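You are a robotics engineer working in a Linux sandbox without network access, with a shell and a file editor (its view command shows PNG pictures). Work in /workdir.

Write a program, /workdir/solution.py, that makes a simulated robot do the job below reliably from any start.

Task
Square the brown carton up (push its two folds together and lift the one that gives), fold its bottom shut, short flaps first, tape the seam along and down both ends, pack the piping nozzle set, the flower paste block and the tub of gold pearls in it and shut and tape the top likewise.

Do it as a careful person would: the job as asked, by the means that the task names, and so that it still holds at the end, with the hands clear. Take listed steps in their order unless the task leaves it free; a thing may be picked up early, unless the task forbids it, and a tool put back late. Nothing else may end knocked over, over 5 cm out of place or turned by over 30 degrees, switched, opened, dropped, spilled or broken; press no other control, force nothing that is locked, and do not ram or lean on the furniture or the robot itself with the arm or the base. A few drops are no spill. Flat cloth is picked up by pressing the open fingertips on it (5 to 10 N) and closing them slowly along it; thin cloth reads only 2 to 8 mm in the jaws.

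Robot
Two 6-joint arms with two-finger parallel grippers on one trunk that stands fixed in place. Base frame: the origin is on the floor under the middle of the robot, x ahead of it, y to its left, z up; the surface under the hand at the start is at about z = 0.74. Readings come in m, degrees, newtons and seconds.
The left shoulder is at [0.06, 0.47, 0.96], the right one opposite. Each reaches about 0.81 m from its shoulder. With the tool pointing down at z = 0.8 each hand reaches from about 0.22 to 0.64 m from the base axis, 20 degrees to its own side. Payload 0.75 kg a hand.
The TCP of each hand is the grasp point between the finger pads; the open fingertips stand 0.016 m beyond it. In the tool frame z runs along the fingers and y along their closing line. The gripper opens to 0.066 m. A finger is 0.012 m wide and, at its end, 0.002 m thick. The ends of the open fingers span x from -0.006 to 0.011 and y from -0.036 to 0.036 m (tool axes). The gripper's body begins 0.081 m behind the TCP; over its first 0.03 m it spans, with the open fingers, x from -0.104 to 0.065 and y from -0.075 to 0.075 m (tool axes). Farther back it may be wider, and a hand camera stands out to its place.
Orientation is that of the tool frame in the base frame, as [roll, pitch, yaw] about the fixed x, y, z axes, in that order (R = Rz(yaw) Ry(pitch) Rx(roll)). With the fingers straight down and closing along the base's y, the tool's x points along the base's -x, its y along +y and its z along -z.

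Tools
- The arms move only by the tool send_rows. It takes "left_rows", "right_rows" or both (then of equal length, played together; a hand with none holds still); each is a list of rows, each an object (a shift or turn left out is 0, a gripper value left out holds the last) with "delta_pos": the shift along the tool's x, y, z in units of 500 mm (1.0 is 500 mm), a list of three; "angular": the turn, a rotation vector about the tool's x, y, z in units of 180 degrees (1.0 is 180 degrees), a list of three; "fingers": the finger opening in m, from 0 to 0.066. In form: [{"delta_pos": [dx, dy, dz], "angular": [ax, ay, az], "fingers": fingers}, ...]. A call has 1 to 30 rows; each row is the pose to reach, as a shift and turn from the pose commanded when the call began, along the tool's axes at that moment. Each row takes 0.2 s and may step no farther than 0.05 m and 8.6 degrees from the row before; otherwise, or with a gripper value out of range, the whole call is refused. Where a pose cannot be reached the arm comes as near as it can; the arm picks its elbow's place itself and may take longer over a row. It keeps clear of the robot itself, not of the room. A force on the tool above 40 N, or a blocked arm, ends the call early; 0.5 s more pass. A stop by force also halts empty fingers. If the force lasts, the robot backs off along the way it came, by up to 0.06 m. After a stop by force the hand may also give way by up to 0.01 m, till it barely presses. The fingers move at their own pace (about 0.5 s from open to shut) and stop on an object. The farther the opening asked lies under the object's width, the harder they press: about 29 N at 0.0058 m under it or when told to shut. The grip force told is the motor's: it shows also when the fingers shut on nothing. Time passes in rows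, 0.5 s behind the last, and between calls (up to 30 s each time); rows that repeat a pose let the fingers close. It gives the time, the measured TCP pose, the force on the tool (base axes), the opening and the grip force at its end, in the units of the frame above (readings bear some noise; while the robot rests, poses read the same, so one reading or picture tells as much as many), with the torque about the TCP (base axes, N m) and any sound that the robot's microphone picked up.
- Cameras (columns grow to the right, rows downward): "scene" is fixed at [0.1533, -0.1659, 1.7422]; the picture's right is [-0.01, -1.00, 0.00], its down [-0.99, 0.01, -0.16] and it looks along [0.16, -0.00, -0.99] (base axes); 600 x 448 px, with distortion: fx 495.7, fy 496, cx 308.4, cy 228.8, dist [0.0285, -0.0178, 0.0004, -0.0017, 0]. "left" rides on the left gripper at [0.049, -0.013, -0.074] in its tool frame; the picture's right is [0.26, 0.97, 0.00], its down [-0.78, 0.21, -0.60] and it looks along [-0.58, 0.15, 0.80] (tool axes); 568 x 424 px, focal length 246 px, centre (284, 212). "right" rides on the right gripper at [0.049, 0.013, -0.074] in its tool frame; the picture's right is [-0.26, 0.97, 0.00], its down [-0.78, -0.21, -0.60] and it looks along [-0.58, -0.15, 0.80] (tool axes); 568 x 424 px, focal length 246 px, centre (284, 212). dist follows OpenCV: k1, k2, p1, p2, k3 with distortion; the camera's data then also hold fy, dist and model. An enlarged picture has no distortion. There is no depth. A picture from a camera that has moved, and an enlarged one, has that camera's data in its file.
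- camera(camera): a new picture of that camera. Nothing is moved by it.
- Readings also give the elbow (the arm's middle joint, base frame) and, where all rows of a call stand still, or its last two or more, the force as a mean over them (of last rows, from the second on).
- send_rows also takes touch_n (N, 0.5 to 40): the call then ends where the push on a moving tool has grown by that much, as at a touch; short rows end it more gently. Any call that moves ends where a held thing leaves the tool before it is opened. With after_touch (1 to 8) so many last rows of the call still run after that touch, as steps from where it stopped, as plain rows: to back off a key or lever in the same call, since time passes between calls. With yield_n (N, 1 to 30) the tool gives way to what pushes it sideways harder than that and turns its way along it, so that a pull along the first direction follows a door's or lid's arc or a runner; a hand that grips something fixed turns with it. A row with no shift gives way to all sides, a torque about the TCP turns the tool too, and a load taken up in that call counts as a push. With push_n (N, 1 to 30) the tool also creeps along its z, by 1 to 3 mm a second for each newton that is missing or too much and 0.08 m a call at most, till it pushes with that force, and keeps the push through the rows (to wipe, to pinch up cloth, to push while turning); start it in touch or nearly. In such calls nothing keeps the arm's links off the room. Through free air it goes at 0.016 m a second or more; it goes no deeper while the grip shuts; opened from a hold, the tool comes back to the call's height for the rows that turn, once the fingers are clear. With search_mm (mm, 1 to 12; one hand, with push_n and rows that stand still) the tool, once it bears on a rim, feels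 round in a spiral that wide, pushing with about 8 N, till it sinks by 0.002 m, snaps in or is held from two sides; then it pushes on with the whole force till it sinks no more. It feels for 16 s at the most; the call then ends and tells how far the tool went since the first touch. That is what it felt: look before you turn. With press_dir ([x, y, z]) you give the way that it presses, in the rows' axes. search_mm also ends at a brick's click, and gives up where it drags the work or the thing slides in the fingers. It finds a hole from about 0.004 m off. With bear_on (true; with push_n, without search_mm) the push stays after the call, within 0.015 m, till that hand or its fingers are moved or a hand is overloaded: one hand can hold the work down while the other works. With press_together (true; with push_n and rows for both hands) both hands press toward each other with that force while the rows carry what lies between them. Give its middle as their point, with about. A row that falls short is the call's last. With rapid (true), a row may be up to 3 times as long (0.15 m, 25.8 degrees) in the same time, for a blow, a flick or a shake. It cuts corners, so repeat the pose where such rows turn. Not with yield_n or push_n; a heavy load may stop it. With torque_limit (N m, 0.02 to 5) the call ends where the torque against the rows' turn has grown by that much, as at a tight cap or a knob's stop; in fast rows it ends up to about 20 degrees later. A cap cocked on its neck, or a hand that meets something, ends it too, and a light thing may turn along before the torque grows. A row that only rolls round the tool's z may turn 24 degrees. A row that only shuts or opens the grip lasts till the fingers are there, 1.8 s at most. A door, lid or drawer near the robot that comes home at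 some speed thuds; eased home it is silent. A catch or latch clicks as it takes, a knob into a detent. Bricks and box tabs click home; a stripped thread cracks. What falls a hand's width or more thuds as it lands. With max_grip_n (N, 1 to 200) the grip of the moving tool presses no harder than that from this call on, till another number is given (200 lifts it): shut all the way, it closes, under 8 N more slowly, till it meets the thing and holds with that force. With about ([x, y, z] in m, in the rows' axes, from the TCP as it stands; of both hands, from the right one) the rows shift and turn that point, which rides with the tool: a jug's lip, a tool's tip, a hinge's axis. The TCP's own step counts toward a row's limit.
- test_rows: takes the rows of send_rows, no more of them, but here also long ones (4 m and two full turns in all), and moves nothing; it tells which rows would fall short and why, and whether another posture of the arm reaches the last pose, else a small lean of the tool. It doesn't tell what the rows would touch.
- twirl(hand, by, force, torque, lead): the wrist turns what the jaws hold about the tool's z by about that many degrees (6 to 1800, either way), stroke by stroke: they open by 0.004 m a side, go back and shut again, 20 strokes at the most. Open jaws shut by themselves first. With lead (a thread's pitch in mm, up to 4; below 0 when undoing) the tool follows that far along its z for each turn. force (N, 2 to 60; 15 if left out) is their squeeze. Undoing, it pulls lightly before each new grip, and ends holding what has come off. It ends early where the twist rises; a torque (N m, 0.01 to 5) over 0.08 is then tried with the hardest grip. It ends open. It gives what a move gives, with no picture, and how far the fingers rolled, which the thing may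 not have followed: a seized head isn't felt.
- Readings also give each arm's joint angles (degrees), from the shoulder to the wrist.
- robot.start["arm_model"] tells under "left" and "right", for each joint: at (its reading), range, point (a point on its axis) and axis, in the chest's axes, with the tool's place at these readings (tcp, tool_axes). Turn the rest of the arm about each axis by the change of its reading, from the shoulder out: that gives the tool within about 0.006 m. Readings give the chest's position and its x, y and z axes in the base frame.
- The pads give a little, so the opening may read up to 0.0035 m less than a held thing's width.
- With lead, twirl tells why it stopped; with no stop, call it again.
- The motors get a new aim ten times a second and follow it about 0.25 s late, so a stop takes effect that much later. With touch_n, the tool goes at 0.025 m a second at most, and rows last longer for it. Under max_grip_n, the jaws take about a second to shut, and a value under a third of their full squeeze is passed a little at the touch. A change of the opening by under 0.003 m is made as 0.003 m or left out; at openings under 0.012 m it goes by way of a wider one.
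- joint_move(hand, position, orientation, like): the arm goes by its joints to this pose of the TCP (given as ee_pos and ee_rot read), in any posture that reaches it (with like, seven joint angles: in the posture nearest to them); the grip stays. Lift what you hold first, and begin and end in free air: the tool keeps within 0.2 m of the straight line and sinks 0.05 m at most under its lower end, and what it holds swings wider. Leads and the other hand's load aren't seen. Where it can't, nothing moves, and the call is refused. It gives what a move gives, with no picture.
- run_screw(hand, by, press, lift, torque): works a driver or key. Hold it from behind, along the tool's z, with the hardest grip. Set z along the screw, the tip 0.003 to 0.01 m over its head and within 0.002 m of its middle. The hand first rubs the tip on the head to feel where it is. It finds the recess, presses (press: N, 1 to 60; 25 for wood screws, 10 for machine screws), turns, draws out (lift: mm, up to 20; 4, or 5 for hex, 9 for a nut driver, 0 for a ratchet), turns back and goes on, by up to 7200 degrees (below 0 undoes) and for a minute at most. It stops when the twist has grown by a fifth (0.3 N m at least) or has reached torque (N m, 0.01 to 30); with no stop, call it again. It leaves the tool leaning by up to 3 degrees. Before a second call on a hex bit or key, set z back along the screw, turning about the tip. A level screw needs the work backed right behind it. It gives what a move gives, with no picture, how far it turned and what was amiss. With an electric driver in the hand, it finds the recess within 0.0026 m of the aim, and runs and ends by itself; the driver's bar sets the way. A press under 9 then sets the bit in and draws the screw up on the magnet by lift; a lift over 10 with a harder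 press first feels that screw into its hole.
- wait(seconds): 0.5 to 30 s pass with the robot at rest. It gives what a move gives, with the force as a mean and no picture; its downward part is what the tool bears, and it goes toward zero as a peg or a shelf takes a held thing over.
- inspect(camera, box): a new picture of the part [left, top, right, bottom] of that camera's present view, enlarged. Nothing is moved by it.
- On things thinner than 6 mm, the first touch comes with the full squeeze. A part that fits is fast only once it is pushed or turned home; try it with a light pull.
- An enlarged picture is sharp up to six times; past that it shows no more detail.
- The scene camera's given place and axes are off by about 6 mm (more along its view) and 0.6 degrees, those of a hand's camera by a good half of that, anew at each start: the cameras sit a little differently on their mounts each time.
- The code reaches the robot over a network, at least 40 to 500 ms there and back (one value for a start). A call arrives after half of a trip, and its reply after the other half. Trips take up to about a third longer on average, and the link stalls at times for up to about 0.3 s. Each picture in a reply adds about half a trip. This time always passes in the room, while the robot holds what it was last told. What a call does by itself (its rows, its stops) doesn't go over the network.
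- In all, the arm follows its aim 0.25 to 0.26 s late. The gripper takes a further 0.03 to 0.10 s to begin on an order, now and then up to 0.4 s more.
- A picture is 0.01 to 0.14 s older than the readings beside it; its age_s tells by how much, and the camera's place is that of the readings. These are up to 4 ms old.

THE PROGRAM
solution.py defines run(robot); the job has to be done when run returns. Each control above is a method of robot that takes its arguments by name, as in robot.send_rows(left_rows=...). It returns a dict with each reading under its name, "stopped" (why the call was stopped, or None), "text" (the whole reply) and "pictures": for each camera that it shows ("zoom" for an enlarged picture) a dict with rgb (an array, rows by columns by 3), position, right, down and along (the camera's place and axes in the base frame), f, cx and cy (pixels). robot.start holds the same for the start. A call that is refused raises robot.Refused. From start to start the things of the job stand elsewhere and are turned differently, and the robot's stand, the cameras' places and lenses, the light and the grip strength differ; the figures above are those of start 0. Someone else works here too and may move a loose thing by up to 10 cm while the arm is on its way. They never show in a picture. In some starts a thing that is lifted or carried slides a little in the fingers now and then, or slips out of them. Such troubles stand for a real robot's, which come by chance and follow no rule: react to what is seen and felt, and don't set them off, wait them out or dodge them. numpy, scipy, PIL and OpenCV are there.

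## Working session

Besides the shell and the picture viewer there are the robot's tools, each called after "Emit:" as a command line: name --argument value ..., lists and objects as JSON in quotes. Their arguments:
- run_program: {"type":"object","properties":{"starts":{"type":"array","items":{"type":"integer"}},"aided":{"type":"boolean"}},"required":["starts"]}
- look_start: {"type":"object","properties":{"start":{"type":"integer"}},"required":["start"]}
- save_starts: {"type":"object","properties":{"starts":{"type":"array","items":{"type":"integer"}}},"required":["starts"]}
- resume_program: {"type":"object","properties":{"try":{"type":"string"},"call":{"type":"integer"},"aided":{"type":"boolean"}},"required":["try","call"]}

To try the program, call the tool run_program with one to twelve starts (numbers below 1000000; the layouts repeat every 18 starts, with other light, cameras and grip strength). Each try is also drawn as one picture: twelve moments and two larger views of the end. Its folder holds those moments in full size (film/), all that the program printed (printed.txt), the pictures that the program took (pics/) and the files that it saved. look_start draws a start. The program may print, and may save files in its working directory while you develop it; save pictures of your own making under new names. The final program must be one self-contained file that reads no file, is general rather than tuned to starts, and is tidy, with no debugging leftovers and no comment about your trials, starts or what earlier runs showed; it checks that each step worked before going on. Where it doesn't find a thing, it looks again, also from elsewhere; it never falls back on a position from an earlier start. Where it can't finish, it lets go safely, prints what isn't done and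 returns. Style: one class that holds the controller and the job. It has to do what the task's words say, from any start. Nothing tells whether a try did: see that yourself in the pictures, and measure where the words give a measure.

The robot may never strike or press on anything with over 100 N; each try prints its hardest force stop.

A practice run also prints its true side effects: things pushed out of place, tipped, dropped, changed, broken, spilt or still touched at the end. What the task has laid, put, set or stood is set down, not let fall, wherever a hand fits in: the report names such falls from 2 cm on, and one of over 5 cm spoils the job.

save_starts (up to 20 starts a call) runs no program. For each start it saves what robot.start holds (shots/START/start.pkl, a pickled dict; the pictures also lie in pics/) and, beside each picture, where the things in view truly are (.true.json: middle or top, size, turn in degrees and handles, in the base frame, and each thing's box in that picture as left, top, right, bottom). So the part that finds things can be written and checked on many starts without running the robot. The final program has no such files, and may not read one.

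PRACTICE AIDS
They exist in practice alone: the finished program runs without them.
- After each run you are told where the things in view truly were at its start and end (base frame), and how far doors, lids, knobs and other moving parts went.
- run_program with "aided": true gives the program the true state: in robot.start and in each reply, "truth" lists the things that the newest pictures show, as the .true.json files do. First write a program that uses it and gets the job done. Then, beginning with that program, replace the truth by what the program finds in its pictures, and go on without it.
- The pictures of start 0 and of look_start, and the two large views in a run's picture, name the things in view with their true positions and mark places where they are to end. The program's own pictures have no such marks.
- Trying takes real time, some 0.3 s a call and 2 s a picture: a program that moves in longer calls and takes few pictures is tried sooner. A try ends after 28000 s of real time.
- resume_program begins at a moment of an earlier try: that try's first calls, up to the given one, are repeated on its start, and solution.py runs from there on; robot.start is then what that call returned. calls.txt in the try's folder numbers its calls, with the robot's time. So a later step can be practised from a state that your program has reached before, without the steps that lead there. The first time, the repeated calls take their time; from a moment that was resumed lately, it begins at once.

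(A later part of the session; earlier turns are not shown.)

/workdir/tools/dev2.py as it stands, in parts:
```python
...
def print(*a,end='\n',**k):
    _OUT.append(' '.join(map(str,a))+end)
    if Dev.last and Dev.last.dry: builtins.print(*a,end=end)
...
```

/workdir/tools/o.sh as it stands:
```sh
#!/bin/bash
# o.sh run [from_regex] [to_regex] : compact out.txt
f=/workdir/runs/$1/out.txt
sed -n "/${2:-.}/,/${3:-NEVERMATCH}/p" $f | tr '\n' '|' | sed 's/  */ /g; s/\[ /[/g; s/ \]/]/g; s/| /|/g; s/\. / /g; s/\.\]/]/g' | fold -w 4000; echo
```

Emit:
run_program --starts '[0,7,8,3,13,5]' --aided true

```text
start 0: the program ran to its end; ended at 1334 s after 717 calls; force stops 0; side effects: kit carton back top is still touched; kit gun is still touched; picture: runs/058_start0/film.png
truly, at the start (base frame, m): brown carton middle [0.32, -0.15, 0.742], turned -90.0 degrees; piping nozzle set middle [0.276, 0.102, 0.76], turned 77.0 degrees; brown carton inside top [0.275, -0.15, 0.818], turned -90.0 degrees; flower paste block middle [0.35, 0.075, 0.757], turned -90.0 degrees; tub of gold pearls middle [0.445, 0.055, 0.772], turned -90.0 degrees; brown carton left wall middle [0.32, -0.12, 0.748], turned to 2.0 degrees (shut 90.0, open 0.0); brown carton left top flap middle [0.405, -0.12, 0.748], turned to 0.0 degrees (shut 90.0, open 0.0); brown carton left bottom flap middle [0.235, -0.12, 0.748], turned to 0.0 degrees (shut 90.0, open 0.0); brown carton back top flap middle [0.409, -0.3, 0.751], turned to 0.0 degrees (shut 90.0, open 0.0); brown carton front top flap middle [0.409, -0.15, 0.742], turned to 0.0 degrees (shut 90.0, open 0.0); brown carton back wall middle [0.32, -0.3, 0.751], turned to 178.0 degrees (shut 90.0, open 0.0); brown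 carton front bottom flap middle [0.231, -0.15, 0.742], turned to 0.0 degrees (shut 90.0, open 0.0); brown carton back bottom flap middle [0.231, -0.3, 0.751], turned to 0.0 degrees (shut 90.0, open 0.0); carton leaflet middle [0.64, -0.225, 0.873], turned -90.0 degrees; red tape gun middle [0.345, -0.545, 0.769], turned 10.0 degrees
truly, at the end (base frame, m): brown carton middle [0.312, -0.155, 0.792], turned 148.0 degrees; tub of gold pearls middle [0.331, -0.124, 0.775], turned -178.0 degrees; brown carton back top flap middle [0.372, -0.056, 0.843], turned to 90.3 degrees (shut 90.0, open 0.0); brown carton right top flap middle [0.294, -0.053, 0.839], turned to 90.0 degrees (shut 90.0, open 0.0); red tape gun middle [0.466, -0.185, 1.081], turned 153.0 degrees; brown carton back wall middle [0.392, -0.024, 0.792], turned to 90.7 degrees (shut 90.0, open 0.0); brown carton right wall middle [0.261, -0.033, 0.792], turned to 89.3 degrees (shut 90.0, open 0.0); brown carton front top flap middle [0.332, -0.123, 0.843], turned to 90.2 degrees (shut 90.0, open 0.0); brown carton back bottom flap middle [0.372, -0.056, 0.742], turned to 90.0 degrees (shut 90.0, open 0.0); brown carton left top flap middle [0.41, -0.126, 0.839], turned to 90.0 degrees (shut 90.0, open 0.0); brown carton left wall middle [0.443, -0.146, 0.792], turned to 89.3 degrees (shut 90.0, open 0.0); carton leaflet middle [0.64, -0.225, 0.873], turned -90.0 degrees
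truly, parts that move: brown carton left wall turns from 90 (shut) to 0 (open) degrees: 2 at the start, 2 to 135 on the way, 89.3 at the end; brown carton left top flap turns from 90 (shut) to 0 (open) degrees: 0 at the start, 0 to 138.8 on the way, 90 at the end; brown carton left bottom flap turns from 90 (shut) to 0 (open) degrees: 0 at the start, 0 to 141.8 on the way, 89.7 at the end; brown carton back top flap turns from 90 (shut) to 0 (open) degrees: 0 at the start, -28.8 to 90.3 on the way, 90.3 at the end; brown carton front top flap turns from 90 (shut) to 0 (open) degrees: 0 at the start, -27.7 to 90.3 on the way, 90.2 at the end; brown carton back wall turns from 90 (shut) to 0 (open) degrees: 178 at the start, 45 to 178 on the way, 90.7 at the end; brown carton front bottom flap turns from 90 (shut) to 0 (open) degrees: 0 at the start, -2.8 to 90.3 on the way, 90 at the end; brown carton back bottom flap turns from 90 (shut) to 0 (open) degrees: 0 at the start, -26.5 to 90.3 on the way, 90 at the end
FAIL Setback('the tape was not laid down the far end and cut') ['attempt:1039', 'tape_seam:1723', 'run_tape:1693', 'expect:1988', 'expect:972']

start 7: the program ran to its end; ended at 766 s after 459 calls; force stops 2, the hardest at 44 N; side effects: kit carton back bottom is still touched; kit gun is still touched; picture: runs/058_start7/film.png
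truly, at the start (base frame, m): piping nozzle set middle [0.406, 0.011, 0.76], turned 168.0 degrees; brown carton inside top [0.471, -0.192, 0.818], turned -124.0 degrees; flower paste block middle [0.519, 0.045, 0.757], turned -83.0 degrees; tub of gold pearls middle [0.6, 0.086, 0.772], turned -97.0 degrees; brown carton back wall middle [0.423, -0.341, 0.751], turned to 178.0 degrees (shut 90.0, open 0.0); brown carton back bottom flap middle [0.349, -0.291, 0.751], turned to 0.0 degrees (shut 90.0, open 0.0); brown carton back top flap middle [0.496, -0.391, 0.751], turned to 0.0 degrees (shut 90.0, open 0.0); brown carton front bottom flap middle [0.434, -0.167, 0.742], turned to 0.0 degrees (shut 90.0, open 0.0); brown carton left bottom flap middle [0.454, -0.144, 0.748], turned to 0.0 degrees (shut 90.0, open 0.0); brown carton left wall middle [0.524, -0.192, 0.748], turned to 2.0 degrees (shut 90.0, open 0.0); brown carton front top flap middle [0.581, -0.267, 0.742], turned to 0.0 degrees (shut 90.0, open 0.0); brown carton left top flap middle [0.594, -0.24, 0.748], turned to 0.0 degrees (shut 90.0, open 0.0); red tape gun middle [0.502, -0.554, 0.769], turned 14.0 degrees; carton leaflet middle [0.795, -0.191, 0.873], turned -79.0 degrees
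truly, at the end (base frame, m): brown carton middle [0.357, -0.106, 0.866], turned -19.0 degrees; piping nozzle set middle [0.481, 0.342, 0.76], turned -90.0 degrees; brown carton inside top [0.382, -0.034, 0.911], turned -19.0 degrees; flower paste block middle [0.57, 0.332, 0.757], turned -92.0 degrees; tub of gold pearls middle [0.559, 0.24, 0.772], turned -133.0 degrees; brown carton back bottom flap middle [0.401, 0.001, 0.917], turned to 90.3 degrees (shut 90.0, open 0.0); brown carton left bottom flap middle [0.32, -0.013, 0.913], turned to 90.2 degrees (shut 90.0, open 0.0); red tape gun middle [0.503, -0.117, 1.133], turned 168.0 degrees; brown carton back wall middle [0.413, 0.037, 0.866], turned to 92.2 degrees (shut 90.0, open 0.0); brown carton left wall middle [0.284, 0.001, 0.866], turned to 87.8 degrees (shut 90.0, open 0.0); brown carton front bottom flap middle [0.369, -0.07, 0.917], turned to 90.3 degrees (shut 90.0, open 0.0); brown carton right bottom flap middle [0.45, -0.056, 0.91], turned to 94.4 degrees (shut 90.0, open 0.0); brown carton left top flap middle [0.284, 0.001, 0.781], turned to -0.0 degrees (shut 90.0, open 0.0); brown carton right wall middle [0.486, -0.07, 0.866], turned to 87.8 degrees (shut 90.0, open 0.0); brown carton front top flap middle [0.357, -0.105, 0.778], turned to 1.0 degrees (shut 90.0, open 0.0)
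truly, parts that move: brown carton back wall turns from 90 (shut) to 0 (open) degrees: 178 at the start, 45 to 178 on the way, 92.2 at the end; brown carton back bottom flap turns from 90 (shut) to 0 (open) degrees: 0 at the start, -25.6 to 90.5 on the way, 90.3 at the end; brown carton back top flap turns from 90 (shut) to 0 (open) degrees: 0 at the start, -2.6 to 3.5 on the way, 1.7 at the end; brown carton front bottom flap turns from 90 (shut) to 0 (open) degrees: 0 at the start, -3.7 to 90.4 on the way, 90.3 at the end; brown carton left bottom flap turns from 90 (shut) to 0 (open) degrees: 0 at the start, 0 to 142 on the way, 90.2 at the end; brown carton left wall turns from 90 (shut) to 0 (open) degrees: 2 at the start, 2 to 135 on the way, 87.8 at the end; brown carton front top flap turns from 90 (shut) to 0 (open) degrees: 0 at the start, -3.1 to 4.9 on the way, 1 at the end; brown carton left top flap turns from 90 (shut) to 0 (open) degrees: 0 at the start, 0 to 0 on the way, -0 at the end
FAIL Setback('the tape was not laid down the far end and cut') ['attempt:1039', 'tape_seam:1723', 'run_tape:1693', 'expect:1988', 'expect:972']

start 8: the program ran to its end; ended at 836 s after 422 calls; force stops 0; side effects: kit carton back top is still touched; picture: runs/058_start8/film.png
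truly, at the start (base frame, m): brown carton middle [0.318, -0.072, 0.742], turned -119.0 degrees; piping nozzle set middle [0.239, 0.158, 0.76], turned -105.0 degrees; brown carton inside top [0.279, -0.05, 0.818], turned -119.0 degrees; flower paste block middle [0.346, 0.152, 0.757], turned 69.0 degrees; tub of gold pearls middle [0.466, 0.174, 0.772], turned -113.0 degrees; red tape gun middle [0.335, -0.44, 0.769], turned 1.0 degrees; brown carton left bottom flap middle [0.259, -0.004, 0.748], turned to 0.0 degrees (shut 90.0, open 0.0); brown carton back top flap middle [0.322, -0.246, 0.751], turned to 0.0 degrees (shut 90.0, open 0.0); brown carton front bottom flap middle [0.241, -0.029, 0.742], turned to 0.0 degrees (shut 90.0, open 0.0); brown carton left wall middle [0.333, -0.046, 0.748], turned to 2.0 degrees (shut 90.0, open 0.0); brown carton back wall middle [0.244, -0.203, 0.751], turned to 178.0 degrees (shut 90.0, open 0.0); brown carton left top flap middle [0.407, -0.088, 0.748], turned to 0.0 degrees (shut 90.0, open 0.0); brown carton front top flap middle [0.395, -0.116, 0.742], turned to 0.0 degrees (shut 90.0, open 0.0); carton leaflet middle [0.579, -0.124, 0.873], turned -92.0 degrees
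truly, at the end (base frame, m): brown carton middle [0.291, 0.013, 0.792], turned 142.0 degrees; piping nozzle set middle [0.285, 0.093, 0.767], turned -126.0 degrees; flower paste block middle [0.378, 0.03, 0.764], turned 51.0 degrees; tub of gold pearls middle [0.323, 0.053, 0.775], turned -143.0 degrees; brown carton back top flap middle [0.393, 0.136, 0.881], turned to -9.8 degrees (shut 90.0, open 0.0); brown carton front top flap middle [0.287, 0.008, 0.881], turned to -9.3 degrees (shut 90.0, open 0.0); brown carton right top flap middle [0.256, 0.138, 0.877], turned to 0.1 degrees (shut 90.0, open 0.0); brown carton back wall middle [0.389, 0.131, 0.792], turned to 88.3 degrees (shut 90.0, open 0.0); brown carton left top flap middle [0.424, 0.006, 0.877], turned to -0.2 degrees (shut 90.0, open 0.0); brown carton right wall middle [0.256, 0.138, 0.792], turned to 91.7 degrees (shut 90.0, open 0.0); brown carton left wall middle [0.424, 0.006, 0.792], turned to 91.7 degrees (shut 90.0, open 0.0); brown carton front bottom flap middle [0.314, 0.043, 0.742], turned to 90.0 degrees (shut 90.0, open 0.0); brown carton back bottom flap middle [0.366, 0.101, 0.742], turned to 90.0 degrees (shut 90.0, open 0.0); brown carton left bottom flap middle [0.395, 0.031, 0.745], turned to 89.7 degrees (shut 90.0, open 0.0); brown carton right bottom flap middle [0.285, 0.113, 0.745], turned to 89.7 degrees (shut 90.0, open 0.0); carton leaflet middle [0.586, -0.124, 0.873], turned -91.0 degrees
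truly, parts that move: brown carton left bottom flap turns from 90 (shut) to 0 (open) degrees: 0 at the start, 0 to 138.2 on the way, 89.7 at the end; brown carton back top flap turns from 90 (shut) to 0 (open) degrees: 0 at the start, -28.7 to 2 on the way, -9.8 at the end; brown carton front bottom flap turns from 90 (shut) to 0 (open) degrees: 0 at the start, -3.6 to 90.3 on the way, 90 at the end; brown carton left wall turns from 90 (shut) to 0 (open) degrees: 2 at the start, 2 to 135.1 on the way, 91.7 at the end; brown carton back wall turns from 90 (shut) to 0 (open) degrees: 178 at the start, 45 to 178 on the way, 88.3 at the end; brown carton left top flap turns from 90 (shut) to 0 (open) degrees: 0 at the start, -0.3 to 0 on the way, -0.2 at the end; brown carton front top flap turns from 90 (shut) to 0 (open) degrees: 0 at the start, -28.5 to 4.1 on the way, -9.3 at the end; brown carton right top flap turns from 90 (shut) to 0 (open) degrees: -0 at the start, -0 to 0.1 on the way, 0.1 at the end
FAIL Setback('the flap is not in the jaws') ['pinch:1416', 'check_pinch:1399', 'check_grip:975', 'expect:1988', 'expect:972']

start 3: the program ran to its end; ended at 1123 s after 590 calls; force stops 1, the hardest at 44 N; side effects: none; picture: runs/058_start3/film.png
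truly, at the start (base frame, m): brown carton middle [0.396, -0.13, 0.742], turned -75.0 degrees; piping nozzle set middle [0.32, 0.071, 0.76], turned -23.0 degrees; brown carton inside top [0.353, -0.142, 0.818], turned -75.0 degrees; flower paste block middle [0.437, 0.096, 0.757], turned -63.0 degrees; tub of gold pearls middle [0.553, 0.106, 0.772], turned -63.0 degrees; brown carton back bottom flap middle [0.351, -0.298, 0.751], turned to 0.0 degrees (shut 90.0, open 0.0); brown carton back wall middle [0.436, -0.275, 0.751], turned to 178.0 degrees (shut 90.0, open 0.0); brown carton front bottom flap middle [0.311, -0.154, 0.742], turned to 0.0 degrees (shut 90.0, open 0.0); brown carton left bottom flap middle [0.306, -0.124, 0.748], turned to 0.0 degrees (shut 90.0, open 0.0); brown carton left wall middle [0.388, -0.101, 0.748], turned to 2.0 degrees (shut 90.0, open 0.0); brown carton left top flap middle [0.47, -0.079, 0.748], turned to 0.0 degrees (shut 90.0, open 0.0); brown carton back top flap middle [0.522, -0.251, 0.751], turned to 0.0 degrees (shut 90.0, open 0.0); brown carton front top flap middle [0.482, -0.107, 0.742], turned to 0.0 degrees (shut 90.0, open 0.0); red tape gun middle [0.427, -0.45, 0.769], turned 13.0 degrees
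truly, at the end (base frame, m): brown carton middle [0.302, -0.136, 0.792], turned 145.0 degrees
truly, parts that move: brown carton back bottom flap turns from 90 (shut) to 0 (open) degrees: 0 at the start, -26.8 to 90.3 on the way, 90 at the end; brown carton back wall turns from 90 (shut) to 0 (open) degrees: 178 at the start, 45 to 178 on the way, 91.4 at the end; brown carton front bottom flap turns from 90 (shut) to 0 (open) degrees: 0 at the start, -5.2 to 90.3 on the way, 90 at the end; brown carton left bottom flap turns from 90 (shut) to 0 (open) degrees: 0 at the start, -0.9 to 146.1 on the way, 89.7 at the end; brown carton left wall turns from 90 (shut) to 0 (open) degrees: 2 at the start, 2 to 135.1 on the way, 88.6 at the end; brown carton left top flap turns from 90 (shut) to 0 (open) degrees: 0 at the start, 0 to 138.8 on the way, 90 at the end; brown carton back top flap turns from 90 (shut) to 0 (open) degrees: 0 at the start, -28.7 to 90.3 on the way, 90.3 at the end; brown carton front top flap turns from 90 (shut) to 0 (open) degrees: 0 at the start, -28.3 to 90.3 on the way, 90.2 at the end

start 13: the program ran to its end; ended at 957 s after 481 calls; force stops 1, the hardest at 50 N; side effects: kit carton back top is still touched; kit carton front top is still touched; picture: runs/058_start13/film.png
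truly, at the start (base frame, m): piping nozzle set middle [0.354, 0.029, 0.76], turned -83.0 degrees; brown carton inside top [0.405, -0.181, 0.818], turned -116.0 degrees; flower paste block middle [0.439, 0.005, 0.757], turned -93.0 degrees; tub of gold pearls middle [0.525, 0.002, 0.772], turned -73.0 degrees; brown carton back wall middle [0.38, -0.336, 0.751], turned to 178.0 degrees (shut 90.0, open 0.0); brown carton back bottom flap middle [0.3, -0.297, 0.751], turned to 0.0 degrees (shut 90.0, open 0.0); brown carton left bottom flap middle [0.382, -0.137, 0.748], turned to 0.0 degrees (shut 90.0, open 0.0); brown carton back top flap middle [0.46, -0.374, 0.751], turned to 0.0 degrees (shut 90.0, open 0.0); brown carton front bottom flap middle [0.365, -0.162, 0.742], turned to 0.0 degrees (shut 90.0, open 0.0); brown carton left wall middle [0.458, -0.174, 0.748], turned to 2.0 degrees (shut 90.0, open 0.0); brown carton front top flap middle [0.525, -0.239, 0.742], turned to 0.0 degrees (shut 90.0, open 0.0); brown carton left top flap middle [0.534, -0.211, 0.748], turned to 0.0 degrees (shut 90.0, open 0.0); red tape gun middle [0.429, -0.577, 0.769], turned 14.0 degrees; carton leaflet middle [0.726, -0.25, 0.873], turned -85.0 degrees
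truly, at the end (base frame, m): brown carton middle [0.292, -0.138, 0.792], turned 140.0 degrees; piping nozzle set middle [0.289, -0.056, 0.767], turned -126.0 degrees; flower paste block middle [0.373, -0.131, 0.764], turned -125.0 degrees; tub of gold pearls middle [0.326, -0.105, 0.775], turned -161.0 degrees; brown carton front top flap middle [0.315, -0.11, 0.855], turned to 71.7 degrees (shut 90.0, open 0.0); brown carton back top flap middle [0.389, -0.019, 0.881], turned to 0.8 degrees (shut 90.0, open 0.0); brown carton right top flap middle [0.288, -0.034, 0.84], turned to 88.3 degrees (shut 90.0, open 0.0); brown carton left top flap middle [0.393, -0.123, 0.84], turned to 88.7 degrees (shut 90.0, open 0.0); brown carton back wall middle [0.389, -0.019, 0.792], turned to 90.8 degrees (shut 90.0, open 0.0); brown carton front bottom flap middle [0.317, -0.109, 0.742], turned to 90.0 degrees (shut 90.0, open 0.0); brown carton right wall middle [0.259, -0.01, 0.792], turned to 89.2 degrees (shut 90.0, open 0.0); brown carton left wall middle [0.423, -0.147, 0.792], turned to 89.2 degrees (shut 90.0, open 0.0); brown carton right bottom flap middle [0.288, -0.034, 0.745], turned to 89.7 degrees (shut 90.0, open 0.0); brown carton left bottom flap middle [0.393, -0.123, 0.745], turned to 89.7 degrees (shut 90.0, open 0.0); brown carton back bottom flap middle [0.365, -0.048, 0.742], turned to 90.0 degrees (shut 90.0, open 0.0); carton leaflet middle [0.726, -0.25, 0.873], turned -85.0 degrees
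truly, parts that move: brown carton back wall turns from 90 (shut) to 0 (open) degrees: 178 at the start, 45 to 178 on the way, 90.8 at the end; brown carton back bottom flap turns from 90 (shut) to 0 (open) degrees: 0 at the start, -25.1 to 90.4 on the way, 90 at the end; brown carton left bottom flap turns from 90 (shut) to 0 (open) degrees: 0 at the start, 0 to 141.2 on the way, 89.7 at the end; brown carton back top flap turns from 90 (shut) to 0 (open) degrees: 0 at the start, -27.5 to 7.7 on the way, 0.8 at the end; brown carton front bottom flap turns from 90 (shut) to 0 (open) degrees: 0 at the start, -6 to 90.3 on the way, 90 at the end; brown carton left wall turns from 90 (shut) to 0 (open) degrees: 2 at the start, 2 to 135 on the way, 89.2 at the end; brown carton front top flap turns from 90 (shut) to 0 (open) degrees: 0 at the start, -27.4 to 72.2 on the way, 71.7 at the end; brown carton left top flap turns from 90 (shut) to 0 (open) degrees: 0 at the start, 0 to 138.9 on the way, 88.7 at the end
FAIL Setback('stopped in row 2 (right hand): the force on the tool passed its limit at 50 N (the readings are from after the stop)') ['attempt:1039', 'shut:1521', 'fold_long:1486', 'press_flap:1455', 'go:960']

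start 5: the program ran to its end; ended at 148 s after 69 calls; force stops 0; side effects: none; picture: runs/058_start5/film.png
truly, at the start (base frame, m): brown carton middle [0.32, -0.05, 0.742], turned -90.0 degrees; piping nozzle set middle [0.23, 0.166, 0.76], turned -111.0 degrees; brown carton inside top [0.275, -0.05, 0.818], turned -90.0 degrees; flower paste block middle [0.336, 0.212, 0.757], turned -60.0 degrees; tub of gold pearls middle [0.445, 0.155, 0.772], turned -90.0 degrees; brown carton left wall middle [0.32, -0.02, 0.748], turned to 2.0 degrees (shut 90.0, open 0.0); brown carton left bottom flap middle [0.235, -0.02, 0.748], turned to 0.0 degrees (shut 90.0, open 0.0); brown carton front bottom flap middle [0.231, -0.05, 0.742], turned to 0.0 degrees (shut 90.0, open 0.0); brown carton back wall middle [0.32, -0.2, 0.751], turned to 178.0 degrees (shut 90.0, open 0.0); brown carton left top flap middle [0.405, -0.02, 0.748], turned to 0.0 degrees (shut 90.0, open 0.0); brown carton back bottom flap middle [0.231, -0.2, 0.751], turned to 0.0 degrees (shut 90.0, open 0.0); brown carton front top flap middle [0.409, -0.05, 0.742], turned to 0.0 degrees (shut 90.0, open 0.0); brown carton back top flap middle [0.409, -0.2, 0.751], turned to 0.0 degrees (shut 90.0, open 0.0); carton leaflet middle [0.64, -0.125, 0.873], turned -90.0 degrees
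truly, at the end (base frame, m): brown carton middle [0.32, -0.05, 0.742], turned -90.0 degrees; piping nozzle set middle [0.419, 0.345, 0.76], turned -87.0 degrees; brown carton inside top [0.275, -0.05, 0.818], turned -90.0 degrees; flower paste block middle [0.508, 0.347, 0.757], turned -88.0 degrees; tub of gold pearls middle [0.445, 0.155, 0.772], turned -90.0 degrees; red tape gun middle [0.345, -0.445, 0.769], turned 10.0 degrees
truly, parts that move: brown carton left wall turns from 90 (shut) to 0 (open) degrees: 2 at the start, 2 to 2 on the way, 2 at the end; brown carton left bottom flap turns from 90 (shut) to 0 (open) degrees: 0 at the start, 0 to 0 on the way, 0 at the end; brown carton front bottom flap turns from 90 (shut) to 0 (open) degrees: 0 at the start, 0 to 0 on the way, 0 at the end; brown carton back wall turns from 90 (shut) to 0 (open) degrees: 178 at the start, 178 to 178 on the way, 178 at the end; brown carton left top flap turns from 90 (shut) to 0 (open) degrees: 0 at the start, 0 to 0 on the way, 0 at the end; brown carton back bottom flap turns from 90 (shut) to 0 (open) degrees: 0 at the start, 0 to 0 on the way, 0 at the end; brown carton front top flap turns from 90 (shut) to 0 (open) degrees: 0 at the start, 0 to 0 on the way, 0 at the end; brown carton back top flap turns from 90 (shut) to 0 (open) degrees: 0 at the start, 0 to 0 on the way, 0 at the end
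FAIL Setback('the tub of gold pearls is out of reach') ['hover:1947', 'hover:1144', 'above:1169', '<lambda>:1209', 'grasps:1204']
```

```bash
cd /workdir; cat > tools/e.sh <<'E'
#!/bin/bash
# e.sh run : only marks, setbacks, stops
for r in "$@"; do echo -n "$r: "; tr '\n' '|' < /workdir/runs/$r/out.txt | grep -oE "MARK [0-9][a-z]* [0-9]+|STOP [0-9]+ [^|]*|[a-z_]+: [^|]*|!thud|FAIL[^|]*" | sed 's/MARK /M/; s/the force on the tool passed its limit/force/; s/stopped in row [0-9]* //; s/(the readings.*//' | cut -c1-80 | tr '\n' '|'; echo; done
E
chmod +x tools/e.sh; tools/e.sh 058_start{0,7,8,3,13,5}
```

```text
058_start0: M1 78|M1tube 123|M2 133|M2shut 218|M3 306|M4 327|STOP 378 row 5 (left hand): the held thing left the tool; the comman|pack: (left hand): the held thing left the tool|M5 400|M5shut 489|tape_seam: the tape was not laid down the far end and cut|tape_seam: the tape was not laid down the far end and cut|tape_seam: the tape was not laid down the far end and cut|FAIL Setback('the tape was not laid down the far end and cut') ['attempt:1039', |
058_start7: M1 72|M1tube 117|M2 127|STOP 202 row 2 (right hand): force |shut: (right hand): force at 44 N |M2shut 241|tape_seam: the tape does not cover the seam and both ends|STOP 372 row 4 (right hand): force |tape_seam: (right hand): force at 40 N |tape_seam: the tape was not laid down the far end and cut|FAIL Setback('the tape was not laid down the far end and cut') ['attempt:1039', |
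058_start8: M1 84|M1tube 128|M2 138|M2shut 225|M3 315|M4 336|M5 392|carry_open: the flap is not in the jaws|carry_open: the flap is not in the jaws|carry_open: the flap is not in the jaws|FAIL Setback('the flap is not in the jaws') ['pinch:1416', 'check_pinch:1399', '|
058_start3: M1 77|M1tube 122|M2 132|STOP 207 row 2 (right hand): force |shut: (right hand): force at 44 N |M2shut 245|M3 326|M4 347|M5 407|M5shut 496|M6 578|M7 589|
058_start13: M1 72|M1tube 116|M2 126|M2shut 215|M3 304|M4 326|M5 384|shut: the carton is not seen|shut: the carton is not seen|STOP 481 row 2 (right hand): force |shut: (right hand): force at 50 N |FAIL Setback('(right hand): force at 50 N |
058_start5: park: the tub of gold pearls is out of reach|park: the tub of gold pearls is out of reach|park: the tub of gold pearls is out of reach|park: the tub of gold pearls is out of reach|FAIL Setback('the tub of gold pearls is out of reach') ['hover:1947', 'hover:114|
```

```bash
cd /workdir && tools/o.sh 058_start5 | cut -c1-700; echo; tools/o.sh 058_start0 'MARK 5 ' | cut -c1-5200
```

```text
25 cal [-1 -2 -0]|26 seek leaf [-2 -4 -1] 2.0|28 seek tape [-3 -1 -1] 2.4|30 seek pipi [-1 -2 0] 3.1|32 seek flow [-1 -2 0] 2.9|34 seek tub [159 -253 0] 1.4|37 hover flow [3 -2 -2] 2.6|48 hover pipi [4 1 -1] 2.8|park: the tub of gold pearls is out of reach|park: the tub of gold pearls is out of reach|park: the tub of gold pearls is out of reach|park: the tub of gold pearls is out of reach|FAIL Setback('the tub of gold pearls is out of reach') ['hover:1947', 'hover:1144', 'above:1169', '<lambda>:1209', 'grasps:1204']|

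MARK 5 400 t776|tie r 403 box [330 53] g49 err [3 -5 2] -1.1 sh88/92 [-27 0 -13 0] s0.79 BB90 BT-14 FB90 FT-13 LB90 RB90|405 conf [0 0 0] 0.78 0.78|413 box [334 -91] g41 err [2 -6 2] -0.8 sh88/92 [0 0 -4 2] s0.66 BT-5 FT-3 LB90 RB90|415 conf [0 0 0] 0.86 0.87|419 box [335 -91] g41 err [2 -5 2] -0.9 sh88/92 [0 0 -4 2] s0.78 BB90 BT-5 FB90 LB90 RB90|-3/r59/d0/l2 13/r59/d0/l3 27/r60/d0/l5 42/r60/d0/l8 56/r61/d0/l13 71/r61/d0/l12 85/r57/d0/l11 100/r54/d0/l11 116/r50/d1/l10 132/r47/d1/l7 136/r46/d2/l13 137/r45/d7/l20 139/r45/d8/l27 437 box [326 -84] g43 err [2 -5 2] -0.9 sh88/92 [0 84 -4 1] s0.93 BB90 BT-5 FB90 LB90 RB90 RT80|439 conf [0 0 0] 0.99 0.96|445 box [326 -84] g43 err [1 -4 2] -0.5 sh89/92 [0 84 -3 0] s0.64 BB90 BT-4 FB90 FT-3 LB90 RB90 RT80|-4/r60/d0/l3 3/r58/d0/l12 14/r61/d0/l17 31/r63/d0/l14 48/r61/d0/l13 64/r62/d0/l10 81/r62/d0/l5 96/r59/d0/l5 112/r54/d0/l7 126/r50/d1/l10 142/r46/d0/l11 149/r43/d0/l14 150/r43/d0/l18 150/r44/d-0/l22 464 box [327 -84] g43 err [1 -5 2] -0.9 sh89/92 [0 84 -4 91] s0.71 BB90 BT-5 FB90 FT-3 LB90 LT84 RB90 RT80|-4/r58/d0/l3 6/r58/d-6/l5 14/r58/d-11/l7 24/r57/d-13/l10 31/r59/d-16/l13 42/r57/d-18/l14 64/r62/d-2/l7 78/r65/d2/l2 92/r66/d6/l6 -5/r43/d0/l4 -1/r48/d-1/l9 5/r48/d-1/l16 16/r48/d-2/l19 26/r48/d-1/l23 37/r48/d-0/l27 51/r49/d-0/l28 67/r49/d-0/l26 83/r51/d-0/l22 94/r52/d0/l16 488 box [332 -92] g50 err [0 -5 2] -0.7 sh91/89 [90 90 90 90] s0.95 BB90 BT88 FB90 FT86 LB90 LT90 RB90 RT90|MARK 5shut 489 t954|491 box [332 -92] g50 err [0 -5 2] -0.7 sh90/89 [90 90 90 90] s0.94 BB90 BT90 FB90 FT90 LB90 LT90 RB90 RT90|494 hover tape [-10 -10 -1] 1.9|501 held [0 18 1] [4 3 -64] 1.9|502 held [-1 -1 0] [-3 5 3] 2.1|508 felt 9 |509 T30/3/0 -128,4>-129,-4,2o21.9 !rip |510 T30/4.5/0 -128,4>-126,-5,5o22.1 !rip |511 T30/5.5/0 -128,4>-127,-3,4o22.7 TRUE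 [-119 -6 12] th29 dw [0 -1 -1] box [3 3 -2] 1 !rip -128,18>-129,-7,17o23.0 !rip -128,26>-129,-7,27o23.0 -128,34>-130,-8,34o23.2 !rip |516 T30/3.5/0 -128,42>-91,-4,66o21.9 522 felt 15 !rip |523 T27/1.5/5 -89,60>-86,-4,58o21.6 !rip |524 T24/2/8 -82,58>-79,-5,55o21.9 TRUE [-64 -8 64] th26 dw [0 -1 -3] box [3 3 -2] 1 !rip, rip |526 T10/2/8 -40,55>-31,-6,56o21.9 |527 T10/0/8 -40,56>-34,-6,55 !rip |530 T2/1.5/8 -5,56>3,-5,57o22.1 !rip |531 T-7/1.5/8 30,57>36,0,60o21.9 !rip |532 T-14/1.5/8 60,60>67,0,61o21.9 !rip |533 T-22/1.5/8 85,61>100,-1,61o21.6 TRUE [120 -15 54] th-17 dw [1 -2 -3] box [3 3 -2] 1 |535 T-38/0.5/6 92,61>110,-9,44o21.6 |536 T-55/0.5/6 99,44>115,-6,22o21.6 |537 T-55/0/5.5 106,22>118,-6,2 |538 T-55/0/0 118,-2>120,-1,-4 543 felt 9 |544 T-55/-3/0 112,-4>111,-4,-3o21.9 !snap, rip |545 T-55/-4.5/0 112,-4>112,-5,-6o22.7 |546 T-55/-5.5/0 112,-4>110,-6,-2o22.7 TRUE [120 -11 -5] th-53 dw [0 1 -2] box [2 3 -2] 1 112,-16>110,-6,-8o22.7 !rip 112,-28>110,-5,-15o22.7 112,-42>108,-2,-15o22.7 |551 T-45/-4.5/0 112,-42>108,-5,-28o22.7 TRUE [120 -13 -29] th-46 dw [-2 0 -2] box [-1 4 -2] 2 |553 T-38/-4.5/0 112,-42>117,-4,-26o22.7 |554 T-31/-4.5/0 112,-42>125,-2,-24o22.7 |555 T-24/-4.5/0 112,-42>132,0,-20o22.7 !snap tape_seam: the tape was not laid down the far end and cut|568 box [336 -92] g52 err [0 -5 2] -0.3 sh91/89 [90 90 90 90] s0.88 BB90 BT90 FT90 LT90 RT90|572 box [337 -92] g52 err [1 -5 2] -1.0 sh91/89 [90 90 90 90] s0.91 BB90 BT90 FT90 LT90 RT90|574 hover tape [-11 -11 -2] 1.8|581 held [1 17 1] [0 3 -61] 2.1|582 held [-2 1 0] [-2 3 -1] 2.1|588 felt 8 |589 T30/3/0 -128,4>-126,-4,6o21.6 !rip |590 T30/4.5/0 -128,4>-126,-5,5o21.9 !rip |591 T30/5.5/0 -128,4>-127,-6,2o22.7 TRUE [-120 -7 10] th29 dw [0 0 -1] box [3 3 -2] 1 !rip -128,18>-129,-8,17o23.0 !rip -128,26>-128,-8,27o23.0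 -128,34>-128,-7,37o23.0 !rip |596 T30/3.5/0 -128,42>-93,-2,62o21.9 602 felt 16 !rip |603 T27/1.5/5 -91,59>-89,-3,57o21.6 !rip |604 T24/2/8 -85,57>-81,-5,54o21.9 TRUE [-68 -5 64] th26 dw [0 0 -2] box [3 3 -2] 1 !rip, rip |606 T10/2/8 -40,54>-30,-6,55o21.9 |607 T10/0/8 -40,55>-35,-7,55 !rip |610 T2/1.5/8 -5,55>2,-7,55o21.9 !rip |611 T-7/1.5/8 30,55>37,-2,58o21.9 !rip |612 T-14/1.5/8 60,58>68,-
2,59o21.6 !rip |613 T-22/1.5/8 85,59>95,-2,59o21.6 TRUE [116 -13 56] th-17 dw [-1 -1 -3] box [3 3 -2] 1 |615 T-38/0.5/6 92,59>110,-9,43o21.6 |616 T-55/0.5/6 99,43>115,-7,21o21.6 |617 T-55/0/5.5 106,21>118,-6,3 |618 T-55/0/0 118,-3>120,-1,-5 623 felt 9 |624 T-55/-3/0 110,-5>110,-4,-5o21.9 !snap, rip |625 T-55/-4.5/0 110,-5>112,-5,-7o22.7 |626 T-55/-5.5/0 110,-5>109,-6,-3o22.7 TRUE [121 -10 -5] th-52 dw [-1 1 -3] box [2 3 -2] 1 110,-17>108,-6,-9o22.7 !rip 110,-29>108,-6,-18o22.7 110,-43>107,-3,-18o22.7 |631 T-45/-4.5/0 110,-43>107,-5,-30o22.7 TRUE [123 -12 -31] th-45 dw [-2 0 -3] box [-1 4 -2] 2 |633 T-38/-4.5/0 110,-43>116,-4,-28o22.7 |634 T-31/-4.5/0 110,-43>123,-2,-26o22.7 |635 T-24/-4.5/0 110,-43>132,1,-22o22.7 !snap tape_seam: the tape was not laid down the far end and cut|648 box [342 -94] g54 err [0 -5 2] -0.2 sh90/89 [90 90 90 90] s0.88 BB90 BT90 FT90 LT90 RT90|652 box [342 -93] g54 err [0 -4 2] -0.6 sh91/89 [90 90 90 90] s0.89 BB90 BT90 FT90 LT90 RT90|654 hover tape [-10 -10 -1] 1.9|661 held [0 11 2] [12 7 -43] 1.8|662 held [-4 0 -0] [-2 2 -1] 2.1|668 felt 7 |669 T30/3/0 -130,4>-130,-4,3o21.9 !rip |670 T30/4.5/0 -130,4>-129,-5,3o22.4 !rip |671 T30/5.5/0 -130,4>-133,-6,-2o23.5 TRUE [-119 -8 12] th30 dw [1 -1 -4] box [3 3 -2] 1 !rip -130,18>-131,-8,19o23.5 !rip -130,26>-134,-7,24o23.8 -130,34>-97,-3,66o22.4 682 felt 17 !rip |683 T27/1.5/5 -95,58>-91,-4,56o21.6 !rip |684 T24/2/8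 -87,56>-81,-7,52o21.9 TRUE [-64 4 64] th28 dw [3 3 -4] box [3 3 -2] 1 !rip, rip |686 T10/2/8 -40,52>-28,-5,54o21.9 |687 T10/0/8 -40,54>-32,-8,52 !rip |690 T2/1.5/8 -5,54>6,-8,54o22.4 !rip |691 T-7/1.5/8 30,54>41,-3,57o22.4 !rip |692 T-14/1.5/8 60,57>69,-1,59o21.9 !rip |693 T-22/1.5/8 85,59>109,-6,49o21.6 TRUE [121 -17 52] th-16 dw [1 -1 -2] box [3 3 -2] 1 |695 T-38/0.5/6 92,49>110,-8,32o21.6 !snap |696 T-55/0.5/6 99,32>117,-8,7o21.6 |697 T-55/0/5.5 106,7>119,-7,-13 |698 T-55/0/0 119,-17>120,-1,-16 704 felt 12 |705 T-55/-3/0 109,-19>108,-4,-17o21.9 !rip |706 T-55/-4.5/0 109,-19>110,-6,-20o22.7 |707 T-55/-5.5/0 109,-19>113,-6,-22o23.5 TRUE [121 -12 -21] th-51 dw [4 0 -1] box [1 4 -2] 1 109,-31>109,-3,-17o23.5 109,-43>108,-2,-17o23.5 109,-57>102,4,-11o22.7 |712 T-45/-4.5/0 109,-57>103,2,-34o22.7 TRUE [124 -15 -35] th-46 dw [0 -2 -3] box [-5 9 -2] 4 |714 T-38/-4.5/0 109,-57>111,-1,-34o22.4 |715 T-31/-4.5/0 109,-57>123,0,-34o22.4 |716 T-24/-4.5/0 109,-57>137,3,-31o22.7 !snap tape_seam: the tape was not laid down the far end and cut|FAIL Setback('the tape was not laid down the far end and cut') ['attempt:1039', 'tape_seam:1723', 'run_tape:1693', 'expect:1988', 'expect:972']|
```

```bash
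cd /workdir && cat > tools/tp.py <<'E'
import re,sys
for r in sys.argv[1:]:
    s=open(f'/workdir/runs/{r}/out.txt').read(); s=re.sub(r' +',' ',s).replace('[ ','[')
    print(r,re.findall(r'cal (\[.*?\])',s),re.findall(r'hover tape (\[.*?\])',s)[:2])
    for m in re.finditer(r'T(-?\d+)/\S+ \S+>(-?\d+),(-?\d+),(-?\d+)\S* TRUE \[(.*?)\] th\S+ dw \[(.*?)\] box \[(.*?)\] (-?\d+)|tape ([lr]) (\[.*?\] \[.*?\])|(tape_seam: .{25})',s):
        if m.group(1):
            t=list(map(int,m.group(5).split())); b=list(map(int,m.group(7).split())); rd=[int(m.group(k)) for k in(2,3,4)]
            if m.group(1)=='30': print('\n ',end='')
            print(f'T{m.group(1)} {t[0]},{t[1]},{t[2]} e{t[0]-rd[0]},{t[1]-rd[1]},{t[2]-rd[2]} y{m.group(8)}',end=' | ')
        elif m.group(9): print('\n   ',m.group(9),m.group(10),end='')
        else: print('\n   ',m.group(11),end='')
    print()
E
python3 tools/tp.py 058_start{0,7,8,3,13}
```

```text
058_start0 ['[-1. -6. -1.]'] ['[-12 -8 -1]', '[-10 -10 -1]']

 T30 -120,-3,9 e0,2,5 y1 | T24 -54,-7,66 e11,-2,11 y1 | T-22 95,-10,64 e5,-10,5 y1 | T-55 122,-13,23 e4,-10,3 y1 | T-45 123,-19,-4 e16,-13,1 y4 | 
    l [5 5 5 5 5 5 4 4 4] [14 12 12 13 0 0 0 0]
    r [6 6 6 6 6 6 6 6 6] [23 19 17 15 15 15 15 0]
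 T30 -119,-6,12 e8,-3,8 y1 | T24 -64,-8,64 e15,-3,9 y1 | T-22 120,-15,54 e20,-14,-7 y1 | T-55 120,-11,-5 e10,-5,-3 y1 | T-45 120,-13,-29 e12,-8,-1 y2 | 
    tape_seam: the tape was not laid dow
 T30 -120,-7,10 e7,-1,8 y1 | T24 -68,-5,64 e13,0,10 y1 | T-22 116,-13,56 e21,-11,-3 y1 | T-55 121,-10,-5 e12,-4,-2 y1 | T-45 123,-12,-31 e16,-7,-1 y2 | 
    tape_seam: the tape was not laid dow
 T30 -119,-8,12 e14,-2,14 y1 | T24 -64,4,64 e17,11,12 y1 | T-22 121,-17,52 e12,-11,3 y1 | T-55 121,-12,-21 e8,-6,1 y1 | T-45 124,-15,-35 e21,-17,-1 y4 | 
    tape_seam: the tape was not laid dow
058_start7 ['[-0. 3. 0.]'] ['[1 2 1]', '[1 1 0]']

 T30 -119,-19,-9 e-4,-1,1 y-1 | T24 -51,-8,65 e6,-5,6 y0 | T-22 97,-4,63 e3,-2,2 y0 | T-55 122,-5,27 e7,1,-6 y0 | T-45 120,-4,-7 e7,1,-4 y0 | 
    l [3 3 3 3 3 3 3 3 2] [18 18 17 18 18 18 14 0]
    r [4 4 4 4 4 4 4 0 0] [9 7 0 0 0 0 0 0]
    tape_seam: the tape does not cover t
 T30 -119,-4,2 e4,1,-4 y0 | 
    tape_seam: stopped in row 4 (right h
 T30 -119,-26,-4 e-2,6,4 y-1 | T24 -52,-11,66 e8,-6,13 y-3 | T-22 89,-20,65 e-2,-16,3 y-3 | T-55 121,-19,30 e2,-15,-4 y-2 | T-45 124,-16,-2 e17,-10,-3 y5 | 
    tape_seam: the tape was not laid dow
058_start8 ['[3. 2. -0.]'] ['[6 0 0]', '[5 -2 -1]']

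 T30 -119,-2,2 e0,3,-2 y0 | T24 -66,-3,65 e7,2,2 y0 | T-22 91,4,64 e-1,6,1 y0 | T-55 122,3,26 e4,9,-5 y0 | T-45 123,-2,-5 e5,6,-3 y1 | 
    l [5 5 5 5 5 5 5 5 4] [18 18 18 18 18 17 14 0]
    r [6 6 6 6 6 6 6 6 6] [26 27 28 26 24 21 1 0]
058_start3 ['[2. 1. 1.]'] ['[1 -1 0]', '[1 0 0]']

 T30 -118,-5,9 e5,0,3 y-1 | T24 -60,-4,63 e8,1,5 y0 | T-22 98,-7,63 e7,-5,-1 y0 | T-55 121,-10,29 e7,-6,-4 y0 | T-45 122,-13,-1 e15,-7,-2 y4 | 
    l [5 5 5 5 5 5 5 4 4] [15 15 14 15 15 15 10 0]
    r [7 7 7 7 7 7 7 7 7] [15 16 17 19 21 23 23 4]
 T30 -118,-4,12 e4,1,6 y0 | T24 -64,-5,64 e10,0,10 y0 | T-22 102,-6,63 e9,-6,4 y0 | T-55 121,-10,7 e9,-5,1 y0 | T-45 123,-23,-23 e13,-18,2 y1 | 
    l [5 5 5 5 6 6 5 5 5] [14 11 9 7 4 3 1 0]
    r [7 7 7 8 8 8 8 8 8] [26 26 26 25 26 26 26 25]
058_start13 ['[3. 3. 0.]'] ['[5 -1 0]']

 T30 -120,-5,8 e0,-3,3 y1 | T24 -67,-6,65 e9,-1,7 y1 | T-22 95,6,63 e5,6,0 y1 | T-55 121,10,27 e2,16,-7 y1 | T-45 120,8,-5 e3,13,-7 y1 | 
    l [5 5 5 5 5 5 4 4 4] [15 15 15 14 14 14 14 0]
    r [7 7 7 7 7 7 7 8 8] [16 16 16 18 19 20 6 0]
```

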